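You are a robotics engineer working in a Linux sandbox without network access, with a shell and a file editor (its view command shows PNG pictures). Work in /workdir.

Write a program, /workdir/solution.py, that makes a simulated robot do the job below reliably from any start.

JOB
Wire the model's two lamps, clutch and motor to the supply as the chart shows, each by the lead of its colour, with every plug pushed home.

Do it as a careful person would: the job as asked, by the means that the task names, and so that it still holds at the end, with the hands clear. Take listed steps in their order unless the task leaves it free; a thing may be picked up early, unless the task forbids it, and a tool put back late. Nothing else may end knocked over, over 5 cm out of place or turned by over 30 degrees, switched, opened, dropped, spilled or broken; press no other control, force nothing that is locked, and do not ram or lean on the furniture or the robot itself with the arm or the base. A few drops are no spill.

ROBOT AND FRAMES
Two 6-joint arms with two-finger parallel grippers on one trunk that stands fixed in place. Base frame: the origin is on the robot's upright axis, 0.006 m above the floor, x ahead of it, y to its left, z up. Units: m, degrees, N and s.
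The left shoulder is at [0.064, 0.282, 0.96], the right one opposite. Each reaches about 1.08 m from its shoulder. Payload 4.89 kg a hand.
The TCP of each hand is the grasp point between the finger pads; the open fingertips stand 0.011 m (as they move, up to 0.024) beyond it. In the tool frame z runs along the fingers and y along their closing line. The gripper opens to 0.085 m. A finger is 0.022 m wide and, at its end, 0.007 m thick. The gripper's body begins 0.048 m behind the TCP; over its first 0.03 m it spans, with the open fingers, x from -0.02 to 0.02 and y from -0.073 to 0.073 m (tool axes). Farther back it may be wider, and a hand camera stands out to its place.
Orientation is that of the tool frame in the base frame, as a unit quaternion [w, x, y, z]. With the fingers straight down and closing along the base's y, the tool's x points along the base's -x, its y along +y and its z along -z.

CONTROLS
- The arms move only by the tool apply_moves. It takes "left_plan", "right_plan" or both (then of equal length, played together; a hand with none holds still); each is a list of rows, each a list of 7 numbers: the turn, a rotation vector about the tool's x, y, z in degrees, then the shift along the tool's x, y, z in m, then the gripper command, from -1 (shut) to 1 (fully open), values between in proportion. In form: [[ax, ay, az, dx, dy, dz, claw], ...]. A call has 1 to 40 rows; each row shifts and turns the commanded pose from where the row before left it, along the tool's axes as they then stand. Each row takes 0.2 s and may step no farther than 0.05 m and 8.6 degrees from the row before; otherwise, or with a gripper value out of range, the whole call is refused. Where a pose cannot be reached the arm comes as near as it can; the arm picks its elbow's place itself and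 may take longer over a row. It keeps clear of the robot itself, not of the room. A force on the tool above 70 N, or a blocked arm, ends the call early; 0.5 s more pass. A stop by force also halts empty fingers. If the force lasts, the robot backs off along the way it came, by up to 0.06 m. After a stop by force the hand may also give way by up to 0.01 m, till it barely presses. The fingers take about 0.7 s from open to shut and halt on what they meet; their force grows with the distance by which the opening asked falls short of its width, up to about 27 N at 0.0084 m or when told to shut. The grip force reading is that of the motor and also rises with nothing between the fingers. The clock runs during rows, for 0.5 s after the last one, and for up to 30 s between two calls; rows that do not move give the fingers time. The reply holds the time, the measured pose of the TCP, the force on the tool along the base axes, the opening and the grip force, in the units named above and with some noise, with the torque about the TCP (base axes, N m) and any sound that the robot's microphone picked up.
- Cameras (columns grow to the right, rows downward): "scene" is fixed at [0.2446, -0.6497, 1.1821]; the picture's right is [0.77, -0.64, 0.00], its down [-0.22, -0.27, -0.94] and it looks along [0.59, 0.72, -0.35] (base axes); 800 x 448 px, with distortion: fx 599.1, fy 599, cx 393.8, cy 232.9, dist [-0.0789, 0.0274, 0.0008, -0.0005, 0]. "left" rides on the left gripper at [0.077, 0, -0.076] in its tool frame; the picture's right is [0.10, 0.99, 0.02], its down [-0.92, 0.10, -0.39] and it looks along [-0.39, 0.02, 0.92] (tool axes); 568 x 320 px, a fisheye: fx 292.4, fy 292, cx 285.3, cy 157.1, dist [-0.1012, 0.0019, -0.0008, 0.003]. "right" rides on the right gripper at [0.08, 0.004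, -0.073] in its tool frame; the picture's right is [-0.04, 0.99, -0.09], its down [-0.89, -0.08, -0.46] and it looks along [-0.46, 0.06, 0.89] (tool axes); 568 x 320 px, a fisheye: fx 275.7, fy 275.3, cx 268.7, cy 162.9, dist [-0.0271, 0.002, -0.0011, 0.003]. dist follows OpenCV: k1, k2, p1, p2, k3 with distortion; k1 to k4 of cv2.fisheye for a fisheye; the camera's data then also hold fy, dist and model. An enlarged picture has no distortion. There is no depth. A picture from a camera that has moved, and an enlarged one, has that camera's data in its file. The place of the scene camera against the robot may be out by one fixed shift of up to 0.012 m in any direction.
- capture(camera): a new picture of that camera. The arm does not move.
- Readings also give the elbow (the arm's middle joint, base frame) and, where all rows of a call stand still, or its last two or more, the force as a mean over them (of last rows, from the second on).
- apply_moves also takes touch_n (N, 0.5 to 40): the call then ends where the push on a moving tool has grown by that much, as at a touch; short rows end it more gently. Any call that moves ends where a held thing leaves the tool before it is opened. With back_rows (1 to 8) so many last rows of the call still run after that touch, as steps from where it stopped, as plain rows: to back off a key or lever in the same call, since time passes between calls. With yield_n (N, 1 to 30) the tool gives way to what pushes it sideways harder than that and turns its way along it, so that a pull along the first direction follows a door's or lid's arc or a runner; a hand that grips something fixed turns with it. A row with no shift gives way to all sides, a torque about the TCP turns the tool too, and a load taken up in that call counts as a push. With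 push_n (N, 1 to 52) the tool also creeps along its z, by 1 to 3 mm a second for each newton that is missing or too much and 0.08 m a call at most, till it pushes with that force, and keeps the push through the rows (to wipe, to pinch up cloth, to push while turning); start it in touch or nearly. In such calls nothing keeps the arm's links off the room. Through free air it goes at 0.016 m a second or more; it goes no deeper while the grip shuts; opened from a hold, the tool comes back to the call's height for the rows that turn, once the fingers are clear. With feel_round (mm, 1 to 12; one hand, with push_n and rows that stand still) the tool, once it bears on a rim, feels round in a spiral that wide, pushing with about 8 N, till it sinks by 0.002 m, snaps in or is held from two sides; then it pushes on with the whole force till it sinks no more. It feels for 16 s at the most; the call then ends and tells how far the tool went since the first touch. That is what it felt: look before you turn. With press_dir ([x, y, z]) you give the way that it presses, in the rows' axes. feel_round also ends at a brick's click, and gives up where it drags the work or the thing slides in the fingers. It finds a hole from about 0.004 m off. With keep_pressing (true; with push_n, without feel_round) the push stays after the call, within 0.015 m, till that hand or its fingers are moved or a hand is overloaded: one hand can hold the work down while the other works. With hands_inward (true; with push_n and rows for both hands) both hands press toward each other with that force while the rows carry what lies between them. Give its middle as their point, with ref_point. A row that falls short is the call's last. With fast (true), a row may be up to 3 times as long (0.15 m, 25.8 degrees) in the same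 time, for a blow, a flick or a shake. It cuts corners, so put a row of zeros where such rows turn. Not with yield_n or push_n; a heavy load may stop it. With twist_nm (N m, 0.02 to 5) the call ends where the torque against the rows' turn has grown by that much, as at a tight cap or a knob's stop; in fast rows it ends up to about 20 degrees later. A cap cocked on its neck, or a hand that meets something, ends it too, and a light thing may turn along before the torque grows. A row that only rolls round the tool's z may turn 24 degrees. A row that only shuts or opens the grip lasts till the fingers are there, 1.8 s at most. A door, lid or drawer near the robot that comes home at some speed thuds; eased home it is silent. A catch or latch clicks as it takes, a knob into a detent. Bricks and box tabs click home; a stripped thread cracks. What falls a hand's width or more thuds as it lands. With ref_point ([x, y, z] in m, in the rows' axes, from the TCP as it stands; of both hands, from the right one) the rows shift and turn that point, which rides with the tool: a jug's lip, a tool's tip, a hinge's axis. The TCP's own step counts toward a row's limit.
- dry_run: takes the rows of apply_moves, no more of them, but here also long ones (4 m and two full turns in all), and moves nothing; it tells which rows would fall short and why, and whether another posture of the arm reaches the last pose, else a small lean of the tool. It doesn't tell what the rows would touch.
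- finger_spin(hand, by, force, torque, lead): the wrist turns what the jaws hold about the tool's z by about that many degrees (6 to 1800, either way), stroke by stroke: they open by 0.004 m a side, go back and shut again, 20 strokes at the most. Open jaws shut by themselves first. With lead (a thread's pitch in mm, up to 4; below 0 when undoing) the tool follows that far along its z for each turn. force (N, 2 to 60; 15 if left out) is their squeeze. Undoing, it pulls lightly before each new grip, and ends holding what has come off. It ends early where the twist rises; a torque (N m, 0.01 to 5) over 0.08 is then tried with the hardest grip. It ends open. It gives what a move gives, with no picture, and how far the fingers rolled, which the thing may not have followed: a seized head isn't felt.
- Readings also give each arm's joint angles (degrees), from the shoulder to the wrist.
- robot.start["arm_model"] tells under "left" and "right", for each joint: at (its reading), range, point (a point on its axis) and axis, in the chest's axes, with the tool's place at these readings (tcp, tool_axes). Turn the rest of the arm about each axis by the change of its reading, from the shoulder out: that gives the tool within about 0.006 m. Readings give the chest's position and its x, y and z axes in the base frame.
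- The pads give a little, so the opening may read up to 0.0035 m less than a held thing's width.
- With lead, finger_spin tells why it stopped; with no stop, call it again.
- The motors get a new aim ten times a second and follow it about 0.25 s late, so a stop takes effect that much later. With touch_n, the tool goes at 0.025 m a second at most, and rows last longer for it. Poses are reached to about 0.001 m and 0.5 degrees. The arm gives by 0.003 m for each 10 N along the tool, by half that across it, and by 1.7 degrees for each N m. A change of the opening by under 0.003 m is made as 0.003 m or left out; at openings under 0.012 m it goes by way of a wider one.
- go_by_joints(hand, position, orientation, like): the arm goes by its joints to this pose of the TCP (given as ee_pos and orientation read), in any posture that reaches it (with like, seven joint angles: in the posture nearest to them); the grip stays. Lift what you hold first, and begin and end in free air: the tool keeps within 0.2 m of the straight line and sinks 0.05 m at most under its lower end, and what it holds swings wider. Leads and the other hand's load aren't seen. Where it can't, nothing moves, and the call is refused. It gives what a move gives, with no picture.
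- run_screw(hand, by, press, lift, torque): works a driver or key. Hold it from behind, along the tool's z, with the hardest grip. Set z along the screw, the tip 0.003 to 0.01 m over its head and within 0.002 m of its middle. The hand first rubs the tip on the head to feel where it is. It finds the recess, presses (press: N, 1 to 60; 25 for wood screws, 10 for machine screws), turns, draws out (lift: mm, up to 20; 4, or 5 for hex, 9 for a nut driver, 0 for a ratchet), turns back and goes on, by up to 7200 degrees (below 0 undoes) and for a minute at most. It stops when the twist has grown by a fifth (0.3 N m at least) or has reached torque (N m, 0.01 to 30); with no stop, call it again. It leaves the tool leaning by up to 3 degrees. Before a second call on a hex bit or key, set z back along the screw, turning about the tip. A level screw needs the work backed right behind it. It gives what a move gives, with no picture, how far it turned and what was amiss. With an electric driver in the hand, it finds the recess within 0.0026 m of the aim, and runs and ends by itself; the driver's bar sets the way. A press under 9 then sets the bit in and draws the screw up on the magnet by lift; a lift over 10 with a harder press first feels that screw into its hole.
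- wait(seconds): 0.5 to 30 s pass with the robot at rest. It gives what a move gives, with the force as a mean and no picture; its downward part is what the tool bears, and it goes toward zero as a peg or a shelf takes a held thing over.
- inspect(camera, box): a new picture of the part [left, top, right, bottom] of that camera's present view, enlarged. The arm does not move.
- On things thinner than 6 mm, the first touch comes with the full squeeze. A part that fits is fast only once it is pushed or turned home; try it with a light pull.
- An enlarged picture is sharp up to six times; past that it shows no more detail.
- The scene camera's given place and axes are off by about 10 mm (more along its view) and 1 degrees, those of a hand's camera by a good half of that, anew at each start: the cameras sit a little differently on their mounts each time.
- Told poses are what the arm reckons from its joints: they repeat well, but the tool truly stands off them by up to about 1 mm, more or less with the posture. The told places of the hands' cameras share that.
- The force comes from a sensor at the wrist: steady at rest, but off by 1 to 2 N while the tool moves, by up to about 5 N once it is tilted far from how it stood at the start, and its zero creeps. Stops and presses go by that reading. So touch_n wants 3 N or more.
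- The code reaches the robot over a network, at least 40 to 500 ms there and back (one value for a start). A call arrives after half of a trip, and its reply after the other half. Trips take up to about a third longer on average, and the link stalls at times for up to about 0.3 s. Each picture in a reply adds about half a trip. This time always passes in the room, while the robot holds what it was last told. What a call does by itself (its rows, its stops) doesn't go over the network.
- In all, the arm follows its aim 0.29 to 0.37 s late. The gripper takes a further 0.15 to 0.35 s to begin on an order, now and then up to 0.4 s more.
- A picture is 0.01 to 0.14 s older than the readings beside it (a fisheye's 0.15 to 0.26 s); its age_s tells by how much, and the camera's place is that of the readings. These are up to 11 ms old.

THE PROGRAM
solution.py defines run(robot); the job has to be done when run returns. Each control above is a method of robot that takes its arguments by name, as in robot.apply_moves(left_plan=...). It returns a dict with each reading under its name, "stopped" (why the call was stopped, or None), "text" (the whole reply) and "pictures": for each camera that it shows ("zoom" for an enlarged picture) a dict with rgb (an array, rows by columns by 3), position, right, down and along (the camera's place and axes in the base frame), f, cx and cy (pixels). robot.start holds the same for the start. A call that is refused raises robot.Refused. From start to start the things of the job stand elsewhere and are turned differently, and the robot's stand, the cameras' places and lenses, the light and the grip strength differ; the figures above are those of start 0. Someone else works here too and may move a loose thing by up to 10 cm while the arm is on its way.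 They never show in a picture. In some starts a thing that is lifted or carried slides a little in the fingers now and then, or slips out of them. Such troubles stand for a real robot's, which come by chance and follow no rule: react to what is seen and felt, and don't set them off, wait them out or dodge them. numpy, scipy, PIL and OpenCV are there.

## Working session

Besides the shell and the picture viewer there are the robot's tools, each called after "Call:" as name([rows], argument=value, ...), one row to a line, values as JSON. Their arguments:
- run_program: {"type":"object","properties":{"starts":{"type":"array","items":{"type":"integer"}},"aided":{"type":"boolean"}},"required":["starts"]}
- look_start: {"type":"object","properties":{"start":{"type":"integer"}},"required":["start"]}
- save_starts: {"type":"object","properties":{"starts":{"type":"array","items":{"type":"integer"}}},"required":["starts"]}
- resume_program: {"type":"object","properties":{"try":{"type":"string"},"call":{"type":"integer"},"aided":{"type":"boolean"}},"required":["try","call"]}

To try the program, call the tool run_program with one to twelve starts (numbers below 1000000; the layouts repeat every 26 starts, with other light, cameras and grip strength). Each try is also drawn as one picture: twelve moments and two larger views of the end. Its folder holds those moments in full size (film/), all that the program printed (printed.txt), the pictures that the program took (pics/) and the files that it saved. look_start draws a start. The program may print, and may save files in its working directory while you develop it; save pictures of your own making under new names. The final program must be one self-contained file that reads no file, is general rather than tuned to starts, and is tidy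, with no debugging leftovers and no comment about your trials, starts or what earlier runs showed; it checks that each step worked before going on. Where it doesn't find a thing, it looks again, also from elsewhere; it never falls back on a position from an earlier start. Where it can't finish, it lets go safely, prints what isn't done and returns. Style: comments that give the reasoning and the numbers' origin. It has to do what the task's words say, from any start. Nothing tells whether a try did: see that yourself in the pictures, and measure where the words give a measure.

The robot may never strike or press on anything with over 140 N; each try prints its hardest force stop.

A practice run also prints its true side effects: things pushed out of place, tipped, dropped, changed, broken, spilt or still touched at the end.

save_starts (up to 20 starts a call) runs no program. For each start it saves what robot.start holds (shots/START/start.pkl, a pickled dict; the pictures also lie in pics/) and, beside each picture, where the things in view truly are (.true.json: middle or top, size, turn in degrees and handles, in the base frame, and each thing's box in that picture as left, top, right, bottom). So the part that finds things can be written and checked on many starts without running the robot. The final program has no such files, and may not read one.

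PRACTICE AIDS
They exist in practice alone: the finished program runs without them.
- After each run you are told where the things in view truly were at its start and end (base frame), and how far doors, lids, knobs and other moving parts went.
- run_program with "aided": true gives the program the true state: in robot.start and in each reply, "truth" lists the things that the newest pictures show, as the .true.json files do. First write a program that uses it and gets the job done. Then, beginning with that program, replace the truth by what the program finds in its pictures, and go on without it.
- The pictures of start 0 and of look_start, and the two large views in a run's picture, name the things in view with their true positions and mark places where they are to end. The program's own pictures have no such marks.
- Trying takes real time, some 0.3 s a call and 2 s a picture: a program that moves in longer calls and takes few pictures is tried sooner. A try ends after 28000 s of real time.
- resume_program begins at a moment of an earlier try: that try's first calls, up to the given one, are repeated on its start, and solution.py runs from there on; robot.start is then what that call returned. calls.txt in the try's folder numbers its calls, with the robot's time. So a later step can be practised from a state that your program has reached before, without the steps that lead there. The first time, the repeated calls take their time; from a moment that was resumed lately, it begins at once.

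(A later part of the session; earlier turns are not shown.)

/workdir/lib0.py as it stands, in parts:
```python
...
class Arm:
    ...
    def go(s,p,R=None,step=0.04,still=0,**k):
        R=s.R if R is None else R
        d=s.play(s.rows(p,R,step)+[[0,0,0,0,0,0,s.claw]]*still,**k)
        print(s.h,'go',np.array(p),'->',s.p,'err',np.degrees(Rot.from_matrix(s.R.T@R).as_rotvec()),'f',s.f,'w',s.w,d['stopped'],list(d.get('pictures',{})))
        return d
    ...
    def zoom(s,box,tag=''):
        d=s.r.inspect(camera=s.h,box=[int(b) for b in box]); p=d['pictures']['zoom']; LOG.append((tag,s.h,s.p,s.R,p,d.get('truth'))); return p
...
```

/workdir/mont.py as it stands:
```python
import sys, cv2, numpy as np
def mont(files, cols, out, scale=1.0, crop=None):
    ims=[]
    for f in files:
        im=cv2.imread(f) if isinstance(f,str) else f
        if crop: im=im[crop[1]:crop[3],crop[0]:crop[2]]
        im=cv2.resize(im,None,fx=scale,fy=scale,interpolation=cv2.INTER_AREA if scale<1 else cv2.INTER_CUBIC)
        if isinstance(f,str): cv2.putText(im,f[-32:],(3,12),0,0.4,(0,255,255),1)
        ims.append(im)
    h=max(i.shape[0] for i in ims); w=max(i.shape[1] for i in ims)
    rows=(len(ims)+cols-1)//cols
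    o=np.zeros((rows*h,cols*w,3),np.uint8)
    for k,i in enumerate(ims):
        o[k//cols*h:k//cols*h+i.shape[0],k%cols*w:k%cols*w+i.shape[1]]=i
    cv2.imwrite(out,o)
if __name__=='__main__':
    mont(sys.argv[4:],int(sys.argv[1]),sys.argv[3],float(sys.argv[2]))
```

View /workdir/tmp/m1.png

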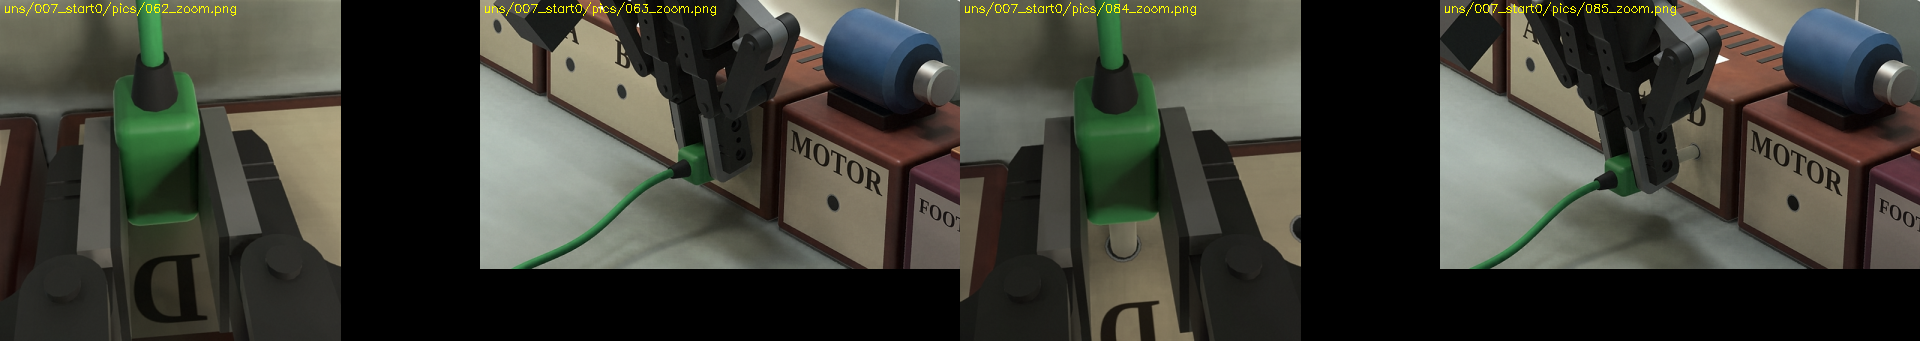

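```bash
cd /workdir; df -h . | tail -1
cat lib0.py > solution.py; cat >> solution.py <<'E'
def lookpose(A,mount,eye,target,yaw=None):
    z=np.array(target)-eye; z/=np.linalg.norm(z)
    if yaw is None: yaw=np.degrees(np.arctan2(z[1],z[0]))
    x=np.array([-np.sin(np.radians(yaw)),np.cos(np.radians(yaw)),0]); x-=z*(x@z); x/=np.linalg.norm(x)
    C=np.c_[x,np.cross(z,x),z]; M=C@mount[0].T
    return np.array(eye)-M@mount[1],M
def run(robot):
    for h,s in (('left',1),('right',-1)):
        A=Arm(robot,h); p=robot.start['pictures'][h]
        mount=(A.R.T@np.c_[p['right'],p['down'],p['along']],A.R.T@(p['position']-A.p))
        A.go(*lookpose(A,mount,np.array([0.48,0.17*s,1.03]),[0.87,0.17*s,0.77]),still=2)
        z=A.zoom([p['cx']-170,p['cy']-20,p['cx']+170,p['cy']+20]); print(z['f'],z['cx'],z['cy'])
E
```

```text
/dev/vda        252G  1.5G   80G   2% /
```

Call:
run_program(starts=[0,1,2,3,4,5,6,7,8,9,10,11], aided=true)

```text
start 0: the program ran to its end; ended at 5 s after 4 calls; force stops 0; side effects: none; picture: runs/008_start0/film.png
truly, at the start (base frame, m): red lead middle [0.814, 0.564, 0.737]; red plug middle [0.921, 0.555, 0.742], turned -128.0 degrees; red plug middle [0.931, 0.489, 0.742], turned -119.0 degrees; yellow lead middle [0.802, 0.36, 0.737]; yellow plug middle [0.916, 0.435, 0.742], turned -62.0 degrees; yellow plug middle [0.904, 0.393, 0.742], turned -49.0 degrees; blue lead middle [0.949, -0.245, 0.737]; blue plug middle [1.073, -0.219, 0.742], turned -109.0 degrees; blue plug middle [1.065, -0.305, 0.742], turned -99.0 degrees; green lead middle [0.813, -0.263, 0.737]; green plug middle [0.893, -0.35, 0.742], turned -159.0 degrees; green plug middle [0.861, -0.38, 0.742], turned -160.0 degrees
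truly, at the end (base frame, m): red lead middle [0.814, 0.564, 0.737]; red plug middle [0.921, 0.555, 0.742], turned -128.0 degrees; red plug middle [0.931, 0.489, 0.742], turned -119.0 degrees; yellow lead middle [0.802, 0.36, 0.737]; yellow plug middle [0.916, 0.435, 0.742], turned -62.0 degrees; yellow plug middle [0.904, 0.393, 0.742], turned -49.0 degrees; blue lead middle [0.949, -0.245, 0.737]; blue plug middle [1.073, -0.219, 0.742], turned -109.0 degrees; blue plug middle [1.065, -0.305, 0.742], turned -99.0 degrees; green lead middle [0.813, -0.263, 0.737]; green plug middle [0.893, -0.35, 0.742], turned -159.0 degrees; green plug middle [0.861, -0.38, 0.742], turned -160.0 degrees
left go [0.5857 0.1627 1.0096] -> [0.585  0.1627 1.01  ] err [-0.0308 -0.1806 -0.0291] f [2.  1.1 1.5] w 0.0851 None []
410.9 284.6 284.0
right go [ 0.5861 -0.1767  1.0057] -> [ 0.586  -0.1764  1.0055] err [-0.1161 -0.0264 -0.0816] f [ 0.1 -1.   1.5] w 0.0851 None []
394.3 285.4 285.4

start 1: the program ran to its end; ended at 5 s after 4 calls; force stops 0; side effects: none; picture: runs/008_start1/film.png
truly, at the start (base frame, m): red lead middle [0.916, 0.448, 0.737]; red plug middle [1.029, 0.43, 0.742], turned -125.0 degrees; red plug middle [1.024, 0.369, 0.742], turned -114.0 degrees; yellow lead middle [0.918, 0.249, 0.783]; yellow plug middle [1.026, 0.241, 0.744], turned -101.0 degrees; blue lead middle [0.747, -0.364, 0.737]; blue plug middle [0.869, -0.346, 0.742], turned -86.0 degrees; blue plug middle [0.863, -0.423, 0.742], turned -114.0 degrees; green lead middle [0.63, -0.515, 0.737]; green plug middle [0.675, -0.398, 0.742], turned -43.0 degrees; green plug middle [0.766, -0.475, 0.742], turned -65.0 degrees
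truly, at the end (base frame, m): red lead middle [0.916, 0.448, 0.737]; red plug middle [1.029, 0.43, 0.742], turned -125.0 degrees; red plug middle [1.024, 0.369, 0.742], turned -114.0 degrees; yellow lead middle [0.918, 0.249, 0.783]; yellow plug middle [1.026, 0.241, 0.744], turned -101.0 degrees; blue lead middle [0.747, -0.364, 0.737]; blue plug middle [0.869, -0.346, 0.742], turned -86.0 degrees; blue plug middle [0.863, -0.423, 0.742], turned -114.0 degrees; green lead middle [0.63, -0.515, 0.737]; green plug middle [0.675, -0.398, 0.742], turned -43.0 degrees; green plug middle [0.766, -0.475, 0.742], turned -65.0 degrees
left go [0.5842 0.1731 0.9967] -> [0.5835 0.1735 0.9969] err [ 0.0838  0.1034 -0.1796] f [-0.4 -0.5  0.4] w 0.0852 None []
390.6 285.5 284.5
right go [ 0.5846 -0.1688  1.003 ] -> [ 0.5845 -0.1688  1.0034] err [-0.0301  0.0574 -0.0369] f [-1.1 -0.5 -2.7] w 0.0852 None []
396.5 285.4 284.0

start 2: the program ran to its end; ended at 4 s after 4 calls; force stops 0; side effects: none; picture: runs/008_start2/film.png
truly, at the start (base frame, m): red lead middle [0.737, 0.755, 0.747]; red plug middle [0.85, 0.744, 0.752], turned -139.0 degrees; red plug middle [0.833, 0.667, 0.752], turned -125.0 degrees; yellow lead middle [0.636, 0.368, 0.747]; yellow plug middle [0.71, 0.486, 0.752], turned -41.0 degrees; yellow plug middle [0.75, 0.395, 0.752], turned -46.0 degrees; blue lead middle [0.818, -0.11, 0.748]; blue plug middle [0.827, 0.003, 0.752], turned -25.0 degrees; blue plug middle [0.91, -0.031, 0.752], turned -82.0 degrees; green lead middle [0.811, -0.228, 0.747]; green plug middle [0.897, -0.144, 0.752], turned -63.0 degrees; green plug middle [0.931, -0.186, 0.752], turned -57.0 degrees
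truly, at the end (base frame, m): red lead middle [0.737, 0.755, 0.747]; red plug middle [0.85, 0.744, 0.752], turned -139.0 degrees; red plug middle [0.833, 0.667, 0.752], turned -125.0 degrees; yellow lead middle [0.636, 0.368, 0.747]; yellow plug middle [0.71, 0.486, 0.752], turned -41.0 degrees; yellow plug middle [0.75, 0.395, 0.752], turned -46.0 degrees; blue lead middle [0.818, -0.11, 0.748]; blue plug middle [0.827, 0.003, 0.752], turned -25.0 degrees; blue plug middle [0.91, -0.031, 0.752], turned -82.0 degrees; green lead middle [0.811, -0.228, 0.747]; green plug middle [0.897, -0.144, 0.752], turned -63.0 degrees; green plug middle [0.931, -0.186, 0.752], turned -57.0 degrees
left go [0.5874 0.1587 1.0002] -> [0.5878 0.1582 0.9999] err [ 0.1858 -0.377   0.0516] f [-0.6  0.7  0.1] w 0.0851 None []
390.0 285.0 284.8
right go [ 0.5863 -0.1629  1.0002] -> [ 0.5864 -0.1634  1.0005] err [-0.145  -0.1629 -0.0572] f [ 0.5 -0.1  0. ] w 0.0851 None []
409.1 285.0 285.4

start 3: the program ran to its end; ended at 4 s after 4 calls; force stops 0; side effects: none; picture: runs/008_start3/film.png
truly, at the start (base frame, m): red lead middle [0.623, 0.511, 0.741]; red plug middle [0.754, 0.53, 0.746], turned -87.0 degrees; red plug middle [0.734, 0.476, 0.746], turned -91.0 degrees; yellow lead middle [0.61, 0.385, 0.741]; yellow plug middle [0.743, 0.391, 0.746], turned -92.0 degrees; yellow plug middle [0.716, 0.365, 0.746], turned -86.0 degrees; blue lead middle [0.941, -0.258, 0.741]; blue plug middle [1.024, -0.145, 0.746], turned -44.0 degrees; blue plug middle [1.056, -0.234, 0.746], turned -59.0 degrees; green lead middle [0.72, -0.257, 0.741]; green plug middle [0.846, -0.269, 0.746], turned -95.0 degrees; green plug middle [0.821, -0.325, 0.746],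 turned -119.0 degrees
truly, at the end (base frame, m): red lead middle [0.623, 0.511, 0.741]; red plug middle [0.754, 0.53, 0.746], turned -87.0 degrees; red plug middle [0.734, 0.476, 0.746], turned -91.0 degrees; yellow lead middle [0.61, 0.385, 0.741]; yellow plug middle [0.743, 0.391, 0.746], turned -92.0 degrees; yellow plug middle [0.716, 0.365, 0.746], turned -86.0 degrees; blue lead middle [0.941, -0.258, 0.741]; blue plug middle [1.024, -0.145, 0.746], turned -44.0 degrees; blue plug middle [1.056, -0.234, 0.746], turned -59.0 degrees; green lead middle [0.72, -0.257, 0.741]; green plug middle [0.846, -0.269, 0.746], turned -95.0 degrees; green plug middle [0.821, -0.325, 0.746], turned -119.0 degrees
left go [0.5883 0.1687 1.003 ] -> [0.5879 0.1688 1.0027] err [-0.1514 -0.1304  0.2137] f [-0.6  0.  -0.5] w 0.0852 None []
416.6 283.8 284.9
right go [ 0.5859 -0.1683  1.0106] -> [ 0.5859 -0.1684  1.0103] err [-0.0883 -0.0322  0.1209] f [0.5 0.7 1.3] w 0.0852 None []
369.8 285.2 285.0

start 4: the program ran to its end; ended at 5 s after 4 calls; force stops 0; side effects: none; picture: runs/008_start4/film.png
truly, at the start (base frame, m): red lead middle [0.861, 0.337, 0.748]; red plug middle [0.988, 0.301, 0.753], turned -112.0 degrees; red plug middle [0.957, 0.274, 0.753], turned -111.0 degrees; yellow lead middle [0.794, 0.223, 0.749]; yellow plug middle [0.917, 0.221, 0.753], turned -96.0 degrees; yellow plug middle [0.867, 0.293, 0.753], turned -13.0 degrees; blue lead middle [0.618, -0.491, 0.748]; blue plug middle [0.696, -0.381, 0.753], turned -55.0 degrees; blue plug middle [0.761, -0.524, 0.753], turned -89.0 degrees; green lead middle [0.726, -0.471, 0.748]; green plug middle [0.84, -0.422, 0.753], turned -78.0 degrees; green plug middle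 [0.85, -0.469, 0.753], turned -78.0 degrees
truly, at the end (base frame, m): red lead middle [0.861, 0.337, 0.748]; red plug middle [0.988, 0.301, 0.753], turned -112.0 degrees; red plug middle [0.957, 0.274, 0.753], turned -111.0 degrees; yellow lead middle [0.794, 0.223, 0.749]; yellow plug middle [0.917, 0.221, 0.753], turned -96.0 degrees; yellow plug middle [0.867, 0.293, 0.753], turned -13.0 degrees; blue lead middle [0.618, -0.491, 0.748]; blue plug middle [0.696, -0.381, 0.753], turned -55.0 degrees; blue plug middle [0.761, -0.524, 0.753], turned -89.0 degrees; green lead middle [0.726, -0.471, 0.748]; green plug middle [0.84, -0.422, 0.753], turned -78.0 degrees; green plug middle [0.85, -0.469, 0.753], turned -78.0 degrees
left go [0.5881 0.1683 1.0063] -> [0.5883 0.168  1.0062] err [ 0.224  -0.2448 -0.1207] f [ 0.4  0.8 -0.8] w 0.0851 None []
408.7 284.4 285.1
right go [ 0.5831 -0.1643  1.0065] -> [ 0.5825 -0.1643  1.0073] err [-0.0014 -0.0422 -0.1185] f [1.  0.4 0.7] w 0.0851 None []
392.8 284.7 284.9

start 5: the program ran to its end; ended at 5 s after 4 calls; force stops 0; side effects: none; picture: runs/008_start5/film.png
truly, at the start (base frame, m): red lead middle [0.808, 0.383, 0.734]; red plug middle [0.902, 0.464, 0.738], turned -61.0 degrees; red plug middle [0.925, 0.422, 0.738], turned -61.0 degrees; yellow lead middle [0.784, 0.301, 0.737]; yellow plug middle [0.879, 0.358, 0.738], turned -89.0 degrees; yellow plug middle [0.917, 0.262, 0.738], turned -100.0 degrees; blue lead middle [0.915, -0.304, 0.734]; blue plug middle [1.025, -0.231, 0.738], turned -61.0 degrees; green lead middle [0.882, -0.359, 0.735]; green plug middle [0.996, -0.372, 0.738], turned -122.0 degrees; green plug middle [0.991, -0.435, 0.738], turned -117.0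 degrees
truly, at the end (base frame, m): red lead middle [0.808, 0.383, 0.734]; red plug middle [0.902, 0.464, 0.738], turned -61.0 degrees; red plug middle [0.925, 0.422, 0.738], turned -61.0 degrees; yellow lead middle [0.784, 0.301, 0.737]; yellow plug middle [0.879, 0.358, 0.738], turned -89.0 degrees; yellow plug middle [0.917, 0.262, 0.738], turned -100.0 degrees; blue lead middle [0.915, -0.304, 0.734]; blue plug middle [0.954, -0.2, 0.738], turned -59.0 degrees; blue plug middle [1.025, -0.231, 0.738], turned -61.0 degrees; green lead middle [0.882, -0.359, 0.735]; green plug middle [0.996, -0.372, 0.738], turned -122.0 degrees; green plug middle [0.991, -0.435, 0.738], turned -117.0 degrees
left go [0.5891 0.1636 1.0083] -> [0.5892 0.1637 1.0086] err [0.0158 0.0889 0.2027] f [-0.6 -0.9 -0.4] w 0.0851 None []
414.9 285.8 284.7
right go [ 0.5878 -0.1746  1.0033] -> [ 0.5881 -0.1744  1.0032] err [-0.0982  0.1356 -0.1046] f [-0.6 -2.2 -0.6] w 0.0851 None []
399.1 285.6 284.4

start 6: the program ran to its end; ended at 6 s after 4 calls; force stops 0; side effects: none; picture: runs/008_start6/film.png
truly, at the start (base frame, m): red lead middle [0.858, 0.403, 0.751]; red plug middle [0.962, 0.493, 0.756], turned -56.0 degrees; red plug middle [0.975, 0.409, 0.756], turned -61.0 degrees; yellow lead middle [0.756, 0.243, 0.751]; yellow plug middle [0.746, 0.355, 0.756], turned -31.0 degrees; yellow plug middle [0.851, 0.346, 0.756], turned -46.0 degrees; blue lead middle [0.848, -0.297, 0.751]; blue plug middle [0.941, -0.229, 0.756], turned -69.0 degrees; blue plug middle [0.98, -0.276, 0.756], turned -77.0 degrees; green lead middle [0.697, -0.397, 0.751]; green plug middle [0.811, -0.463, 0.756], turned -129.0 degrees; green plug middle [0.78, -0.466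, 0.756], turned -107.0 degrees
truly, at the end (base frame, m): red lead middle [0.858, 0.403, 0.751]; red plug middle [0.962, 0.493, 0.756], turned -56.0 degrees; red plug middle [0.975, 0.409, 0.756], turned -61.0 degrees; yellow lead middle [0.756, 0.243, 0.751]; yellow plug middle [0.746, 0.355, 0.756], turned -31.0 degrees; yellow plug middle [0.851, 0.346, 0.756], turned -46.0 degrees; blue lead middle [0.848, -0.297, 0.751]; blue plug middle [0.941, -0.229, 0.756], turned -69.0 degrees; blue plug middle [0.98, -0.276, 0.756], turned -77.0 degrees; green lead middle [0.697, -0.397, 0.751]; green plug middle [0.811, -0.463, 0.756], turned -129.0 degrees; green plug middle [0.78, -0.466, 0.756], turned -107.0 degrees
left go [0.5858 0.1744 1.0106] -> [0.5859 0.174  1.0104] err [-0.1345  0.0019 -0.214 ] f [-0.7  2.6 -0.5] w 0.0853 None []
404.7 284.8 284.8
right go [ 0.5863 -0.1646  0.9996] -> [ 0.5859 -0.1648  0.9993] err [0.3404 0.0972 0.026 ] f [-0.1 -0.5  0.3] w 0.0853 None []
381.5 284.0 285.1

start 7: the program ran to its end; ended at 4 s after 4 calls; force stops 0; side effects: none; picture: runs/008_start7/film.png
truly, at the start (base frame, m): red lead middle [0.783, 0.494, 0.75]; red plug middle [0.907, 0.503, 0.755], turned -97.0 degrees; red plug middle [0.901, 0.455, 0.755], turned -97.0 degrees; yellow lead middle [0.769, 0.465, 0.753]; yellow plug middle [0.88, 0.402, 0.755], turned -129.0 degrees; yellow plug middle [0.807, 0.344, 0.755], turned -166.0 degrees; blue lead middle [0.624, -0.134, 0.75]; blue plug middle [0.744, -0.129, 0.755], turned -135.0 degrees; blue plug middle [0.696, -0.262, 0.755], turned -131.0 degrees; green lead middle [0.84, -0.314, 0.75]; green plug middle [0.937, -0.233, 0.755], turned -57.0 degrees; green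 plug middle [0.967, -0.309, 0.755], turned -78.0 degrees
truly, at the end (base frame, m): red lead middle [0.783, 0.494, 0.75]; red plug middle [0.907, 0.503, 0.755], turned -97.0 degrees; red plug middle [0.901, 0.455, 0.755], turned -97.0 degrees; yellow lead middle [0.769, 0.465, 0.753]; yellow plug middle [0.88, 0.402, 0.755], turned -129.0 degrees; yellow plug middle [0.807, 0.344, 0.755], turned -166.0 degrees; blue lead middle [0.624, -0.134, 0.75]; blue plug middle [0.744, -0.129, 0.755], turned -135.0 degrees; blue plug middle [0.696, -0.262, 0.755], turned -131.0 degrees; green lead middle [0.84, -0.314, 0.75]; green plug middle [0.937, -0.233, 0.755], turned -57.0 degrees; green plug middle [0.967, -0.309, 0.755], turned -78.0 degrees
left go [0.5805 0.1698 0.9977] -> [0.5799 0.1701 0.998 ] err [0.1896 0.0467 0.1044] f [-1.1  0.1 -0.1] w 0.0851 None []
400.5 283.8 284.0
right go [ 0.5862 -0.1763  1.0004] -> [ 0.5864 -0.1763  1.0006] err [-0.0911 -0.0665  0.1481] f [-1.   0.5 -1.1] w 0.0851 None []
400.2 285.2 284.4

start 8: the program ran to its end; ended at 8 s after 4 calls; force stops 0; side effects: none; picture: runs/008_start8/film.png
truly, at the start (base frame, m): red lead middle [0.836, 0.176, 0.735]; red plug middle [0.951, 0.158, 0.74], turned -117.0 degrees; red plug middle [0.95, 0.12, 0.74], turned -108.0 degrees; yellow lead middle [0.694, 0.015, 0.734]; yellow plug middle [0.822, 0.033, 0.74], turned -86.0 degrees; yellow plug middle [0.79, -0.068, 0.74], turned -123.0 degrees; blue lead middle [0.711, -0.572, 0.735]; blue plug middle [0.828, -0.647, 0.74], turned -134.0 degrees; blue plug middle [0.732, -0.689, 0.74], turned -139.0 degrees; green lead middle [0.693, -0.72, 0.735]; green plug middle [0.83, -0.701, 0.74], turned -92.0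 degrees; green plug middle [0.782, -0.808, 0.74], turned -111.0 degrees
truly, at the end (base frame, m): red lead middle [0.836, 0.176, 0.735]; red plug middle [0.951, 0.158, 0.74], turned -117.0 degrees; red plug middle [0.95, 0.12, 0.74], turned -108.0 degrees; yellow lead middle [0.694, 0.015, 0.734]; yellow plug middle [0.822, 0.033, 0.74], turned -86.0 degrees; yellow plug middle [0.79, -0.068, 0.74], turned -123.0 degrees; blue lead middle [0.711, -0.572, 0.735]; blue plug middle [0.828, -0.647, 0.74], turned -134.0 degrees; blue plug middle [0.732, -0.689, 0.74], turned -139.0 degrees; green lead middle [0.693, -0.72, 0.735]; green plug middle [0.83, -0.701, 0.74], turned -92.0 degrees; green plug middle [0.782, -0.808, 0.74], turned -111.0 degrees
left go [0.5843 0.1722 0.9987] -> [0.5836 0.172  0.9992] err [ 0.1622  0.0204 -0.2848] f [ 0.1  0.5 -0.5] w 0.0853 None []
397.9 285.2 285.0
right go [ 0.5888 -0.1664  1.0147] -> [ 0.588  -0.1662  1.0148] err [ 0.0663 -0.0152  0.0883] f [ 0.4 -1.5  0.3] w 0.0853 None []
394.0 285.4 285.4

start 9: the program ran to its end; ended at 7 s after 4 calls; force stops 0; side effects: none; picture: runs/008_start9/film.png
truly, at the start (base frame, m): red lead middle [0.805, 0.478, 0.751]; red plug middle [0.899, 0.553, 0.756], turned -82.0 degrees; red plug middle [0.946, 0.466, 0.756], turned -84.0 degrees; yellow lead middle [0.791, 0.391, 0.751]; yellow plug middle [0.909, 0.439, 0.756], turned -83.0 degrees; blue lead middle [0.752, -0.27, 0.751]; blue plug middle [0.871, -0.238, 0.756], turned -69.0 degrees; blue plug middle [0.873, -0.297, 0.756], turned -96.0 degrees; green lead middle [0.912, -0.489, 0.751]; green plug middle [0.971, -0.38, 0.756], turned -60.0 degrees; green plug middle [1.045, -0.454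, 0.756], turned -45.0 degrees
truly, at the end (base frame, m): red lead middle [0.805, 0.478, 0.751]; red plug middle [0.899, 0.553, 0.756], turned -82.0 degrees; red plug middle [0.946, 0.466, 0.756], turned -84.0 degrees; yellow lead middle [0.791, 0.391, 0.751]; yellow plug middle [0.909, 0.439, 0.756], turned -83.0 degrees; blue lead middle [0.752, -0.27, 0.751]; blue plug middle [0.871, -0.238, 0.756], turned -69.0 degrees; blue plug middle [0.873, -0.297, 0.756], turned -96.0 degrees; green lead middle [0.912, -0.489, 0.751]; green plug middle [0.971, -0.38, 0.756], turned -60.0 degrees; green plug middle [1.045, -0.454, 0.756], turned -45.0 degrees
left go [0.5838 0.1773 1.    ] -> [0.5833 0.177  1.0001] err [-0.1781 -0.0266 -0.034 ] f [ 0.  -0.7 -0.2] w 0.0852 None []
447.4 283.8 284.8
right go [ 0.5913 -0.1812  0.9995] -> [ 0.5907 -0.181   0.9995] err [ 0.2825 -0.1475  0.0579] f [0.5 0.4 1.2] w 0.0852 None []
412.4 285.2 284.2

start 10: the program ran to its end; ended at 7 s after 4 calls; force stops 0; side effects: none; picture: runs/008_start10/film.png
truly, at the start (base frame, m): red lead middle [0.665, 0.779, 0.752]; red plug middle [0.763, 0.688, 0.757], turned -140.0 degrees; red plug middle [0.697, 0.67, 0.757], turned -160.0 degrees; yellow lead middle [0.763, 0.567, 0.752]; yellow plug middle [0.861, 0.651, 0.757], turned -66.0 degrees; yellow plug middle [0.877, 0.573, 0.757], turned -35.0 degrees; blue lead middle [0.717, -0.099, 0.752]; blue plug middle [0.737, 0.023, 0.757], turned -15.0 degrees; blue plug middle [0.781, -0.005, 0.757], turned -50.0 degrees; green lead middle [0.865, -0.177, 0.752]; green plug middle [0.883, -0.058, 0.757], turned -7.0 degrees; green plug middle [0.953, -0.092, 0.757], turned -19.0 degrees
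truly, at the end (base frame, m): red lead middle [0.665, 0.779, 0.752]; red plug middle [0.763, 0.688, 0.757], turned -140.0 degrees; red plug middle [0.697, 0.67, 0.757], turned -160.0 degrees; yellow lead middle [0.763, 0.567, 0.752]; yellow plug middle [0.861, 0.651, 0.757], turned -66.0 degrees; yellow plug middle [0.877, 0.573, 0.757], turned -35.0 degrees; blue lead middle [0.717, -0.099, 0.752]; blue plug middle [0.737, 0.023, 0.757], turned -15.0 degrees; blue plug middle [0.781, -0.005, 0.757], turned -50.0 degrees; green lead middle [0.865, -0.177, 0.752]; green plug middle [0.883, -0.058, 0.757], turned -7.0 degrees; green plug middle [0.953, -0.092, 0.757], turned -19.0 degrees
left go [0.5889 0.1795 1.0085] -> [0.5883 0.1795 1.0086] err [-0.0825 -0.1365 -0.0494] f [0.8 1.1 0.1] w 0.0851 None []
392.8 285.7 284.5
right go [ 0.5943 -0.1646  1.0065] -> [ 0.5941 -0.1646  1.0065] err [ 0.0986 -0.0391  0.1044] f [ 0.4 -0.1  1. ] w 0.0851 None []
382.5 285.8 285.0

start 11: the program ran to its end; ended at 5 s after 4 calls; force stops 0; side effects: none; picture: runs/008_start11/film.png
truly, at the start (base frame, m): red lead middle [0.844, 0.621, 0.736]; red plug middle [0.966, 0.59, 0.74], turned -119.0 degrees; red plug middle [0.942, 0.548, 0.74], turned -119.0 degrees; yellow lead middle [0.719, 0.589, 0.735]; yellow plug middle [0.851, 0.607, 0.74], turned -101.0 degrees; yellow plug middle [0.825, 0.529, 0.74], turned -88.0 degrees; blue lead middle [0.752, -0.038, 0.735]; blue plug middle [0.874, -0.076, 0.74], turned -107.0 degrees; blue plug middle [0.838, -0.125, 0.74], turned -124.0 degrees; green lead middle [0.85, -0.238, 0.735]; green plug middle [0.944, -0.146, 0.74], turned -63.0 degrees; green plug middle [0.988, -0.268, 0.74],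 turned -91.0 degrees
truly, at the end (base frame, m): red lead middle [0.844, 0.621, 0.736]; red plug middle [0.966, 0.59, 0.74], turned -119.0 degrees; red plug middle [0.942, 0.548, 0.74], turned -119.0 degrees; yellow lead middle [0.719, 0.589, 0.735]; yellow plug middle [0.851, 0.607, 0.74], turned -101.0 degrees; yellow plug middle [0.825, 0.529, 0.74], turned -88.0 degrees; blue lead middle [0.752, -0.038, 0.735]; blue plug middle [0.874, -0.076, 0.74], turned -107.0 degrees; blue plug middle [0.838, -0.125, 0.74], turned -124.0 degrees; green lead middle [0.85, -0.238, 0.735]; green plug middle [0.944, -0.146, 0.74], turned -63.0 degrees; green plug middle [0.988, -0.268, 0.74], turned -91.0 degrees
left go [0.5791 0.1669 0.9958] -> [0.5794 0.1664 0.9962] err [ 0.1663 -0.1134  0.0915] f [-1.9  0.9 -1.8] w 0.0851 None []
376.6 283.8 284.7
right go [ 0.5858 -0.1669  1.0059] -> [ 0.5855 -0.1665  1.006 ] err [-0.0005 -0.0872 -0.0434] f [0.4 0.3 2.5] w 0.0851 None []
420.1 284.8 284.4
```

```bash
cd /workdir; python3 - <<'E'
from mont import *
import glob
fs=[]
for s in [1,2,3,4,7,8,10,11]: fs+=sorted(glob.glob(f'runs/008_start{s}/pics/*zoom.png'))
mont([cv2.imread(f)[::-1,::-1][60:480].copy() for f in fs],4,'tmp/m1.png',0.85)
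E
```

```text
(no output)
```

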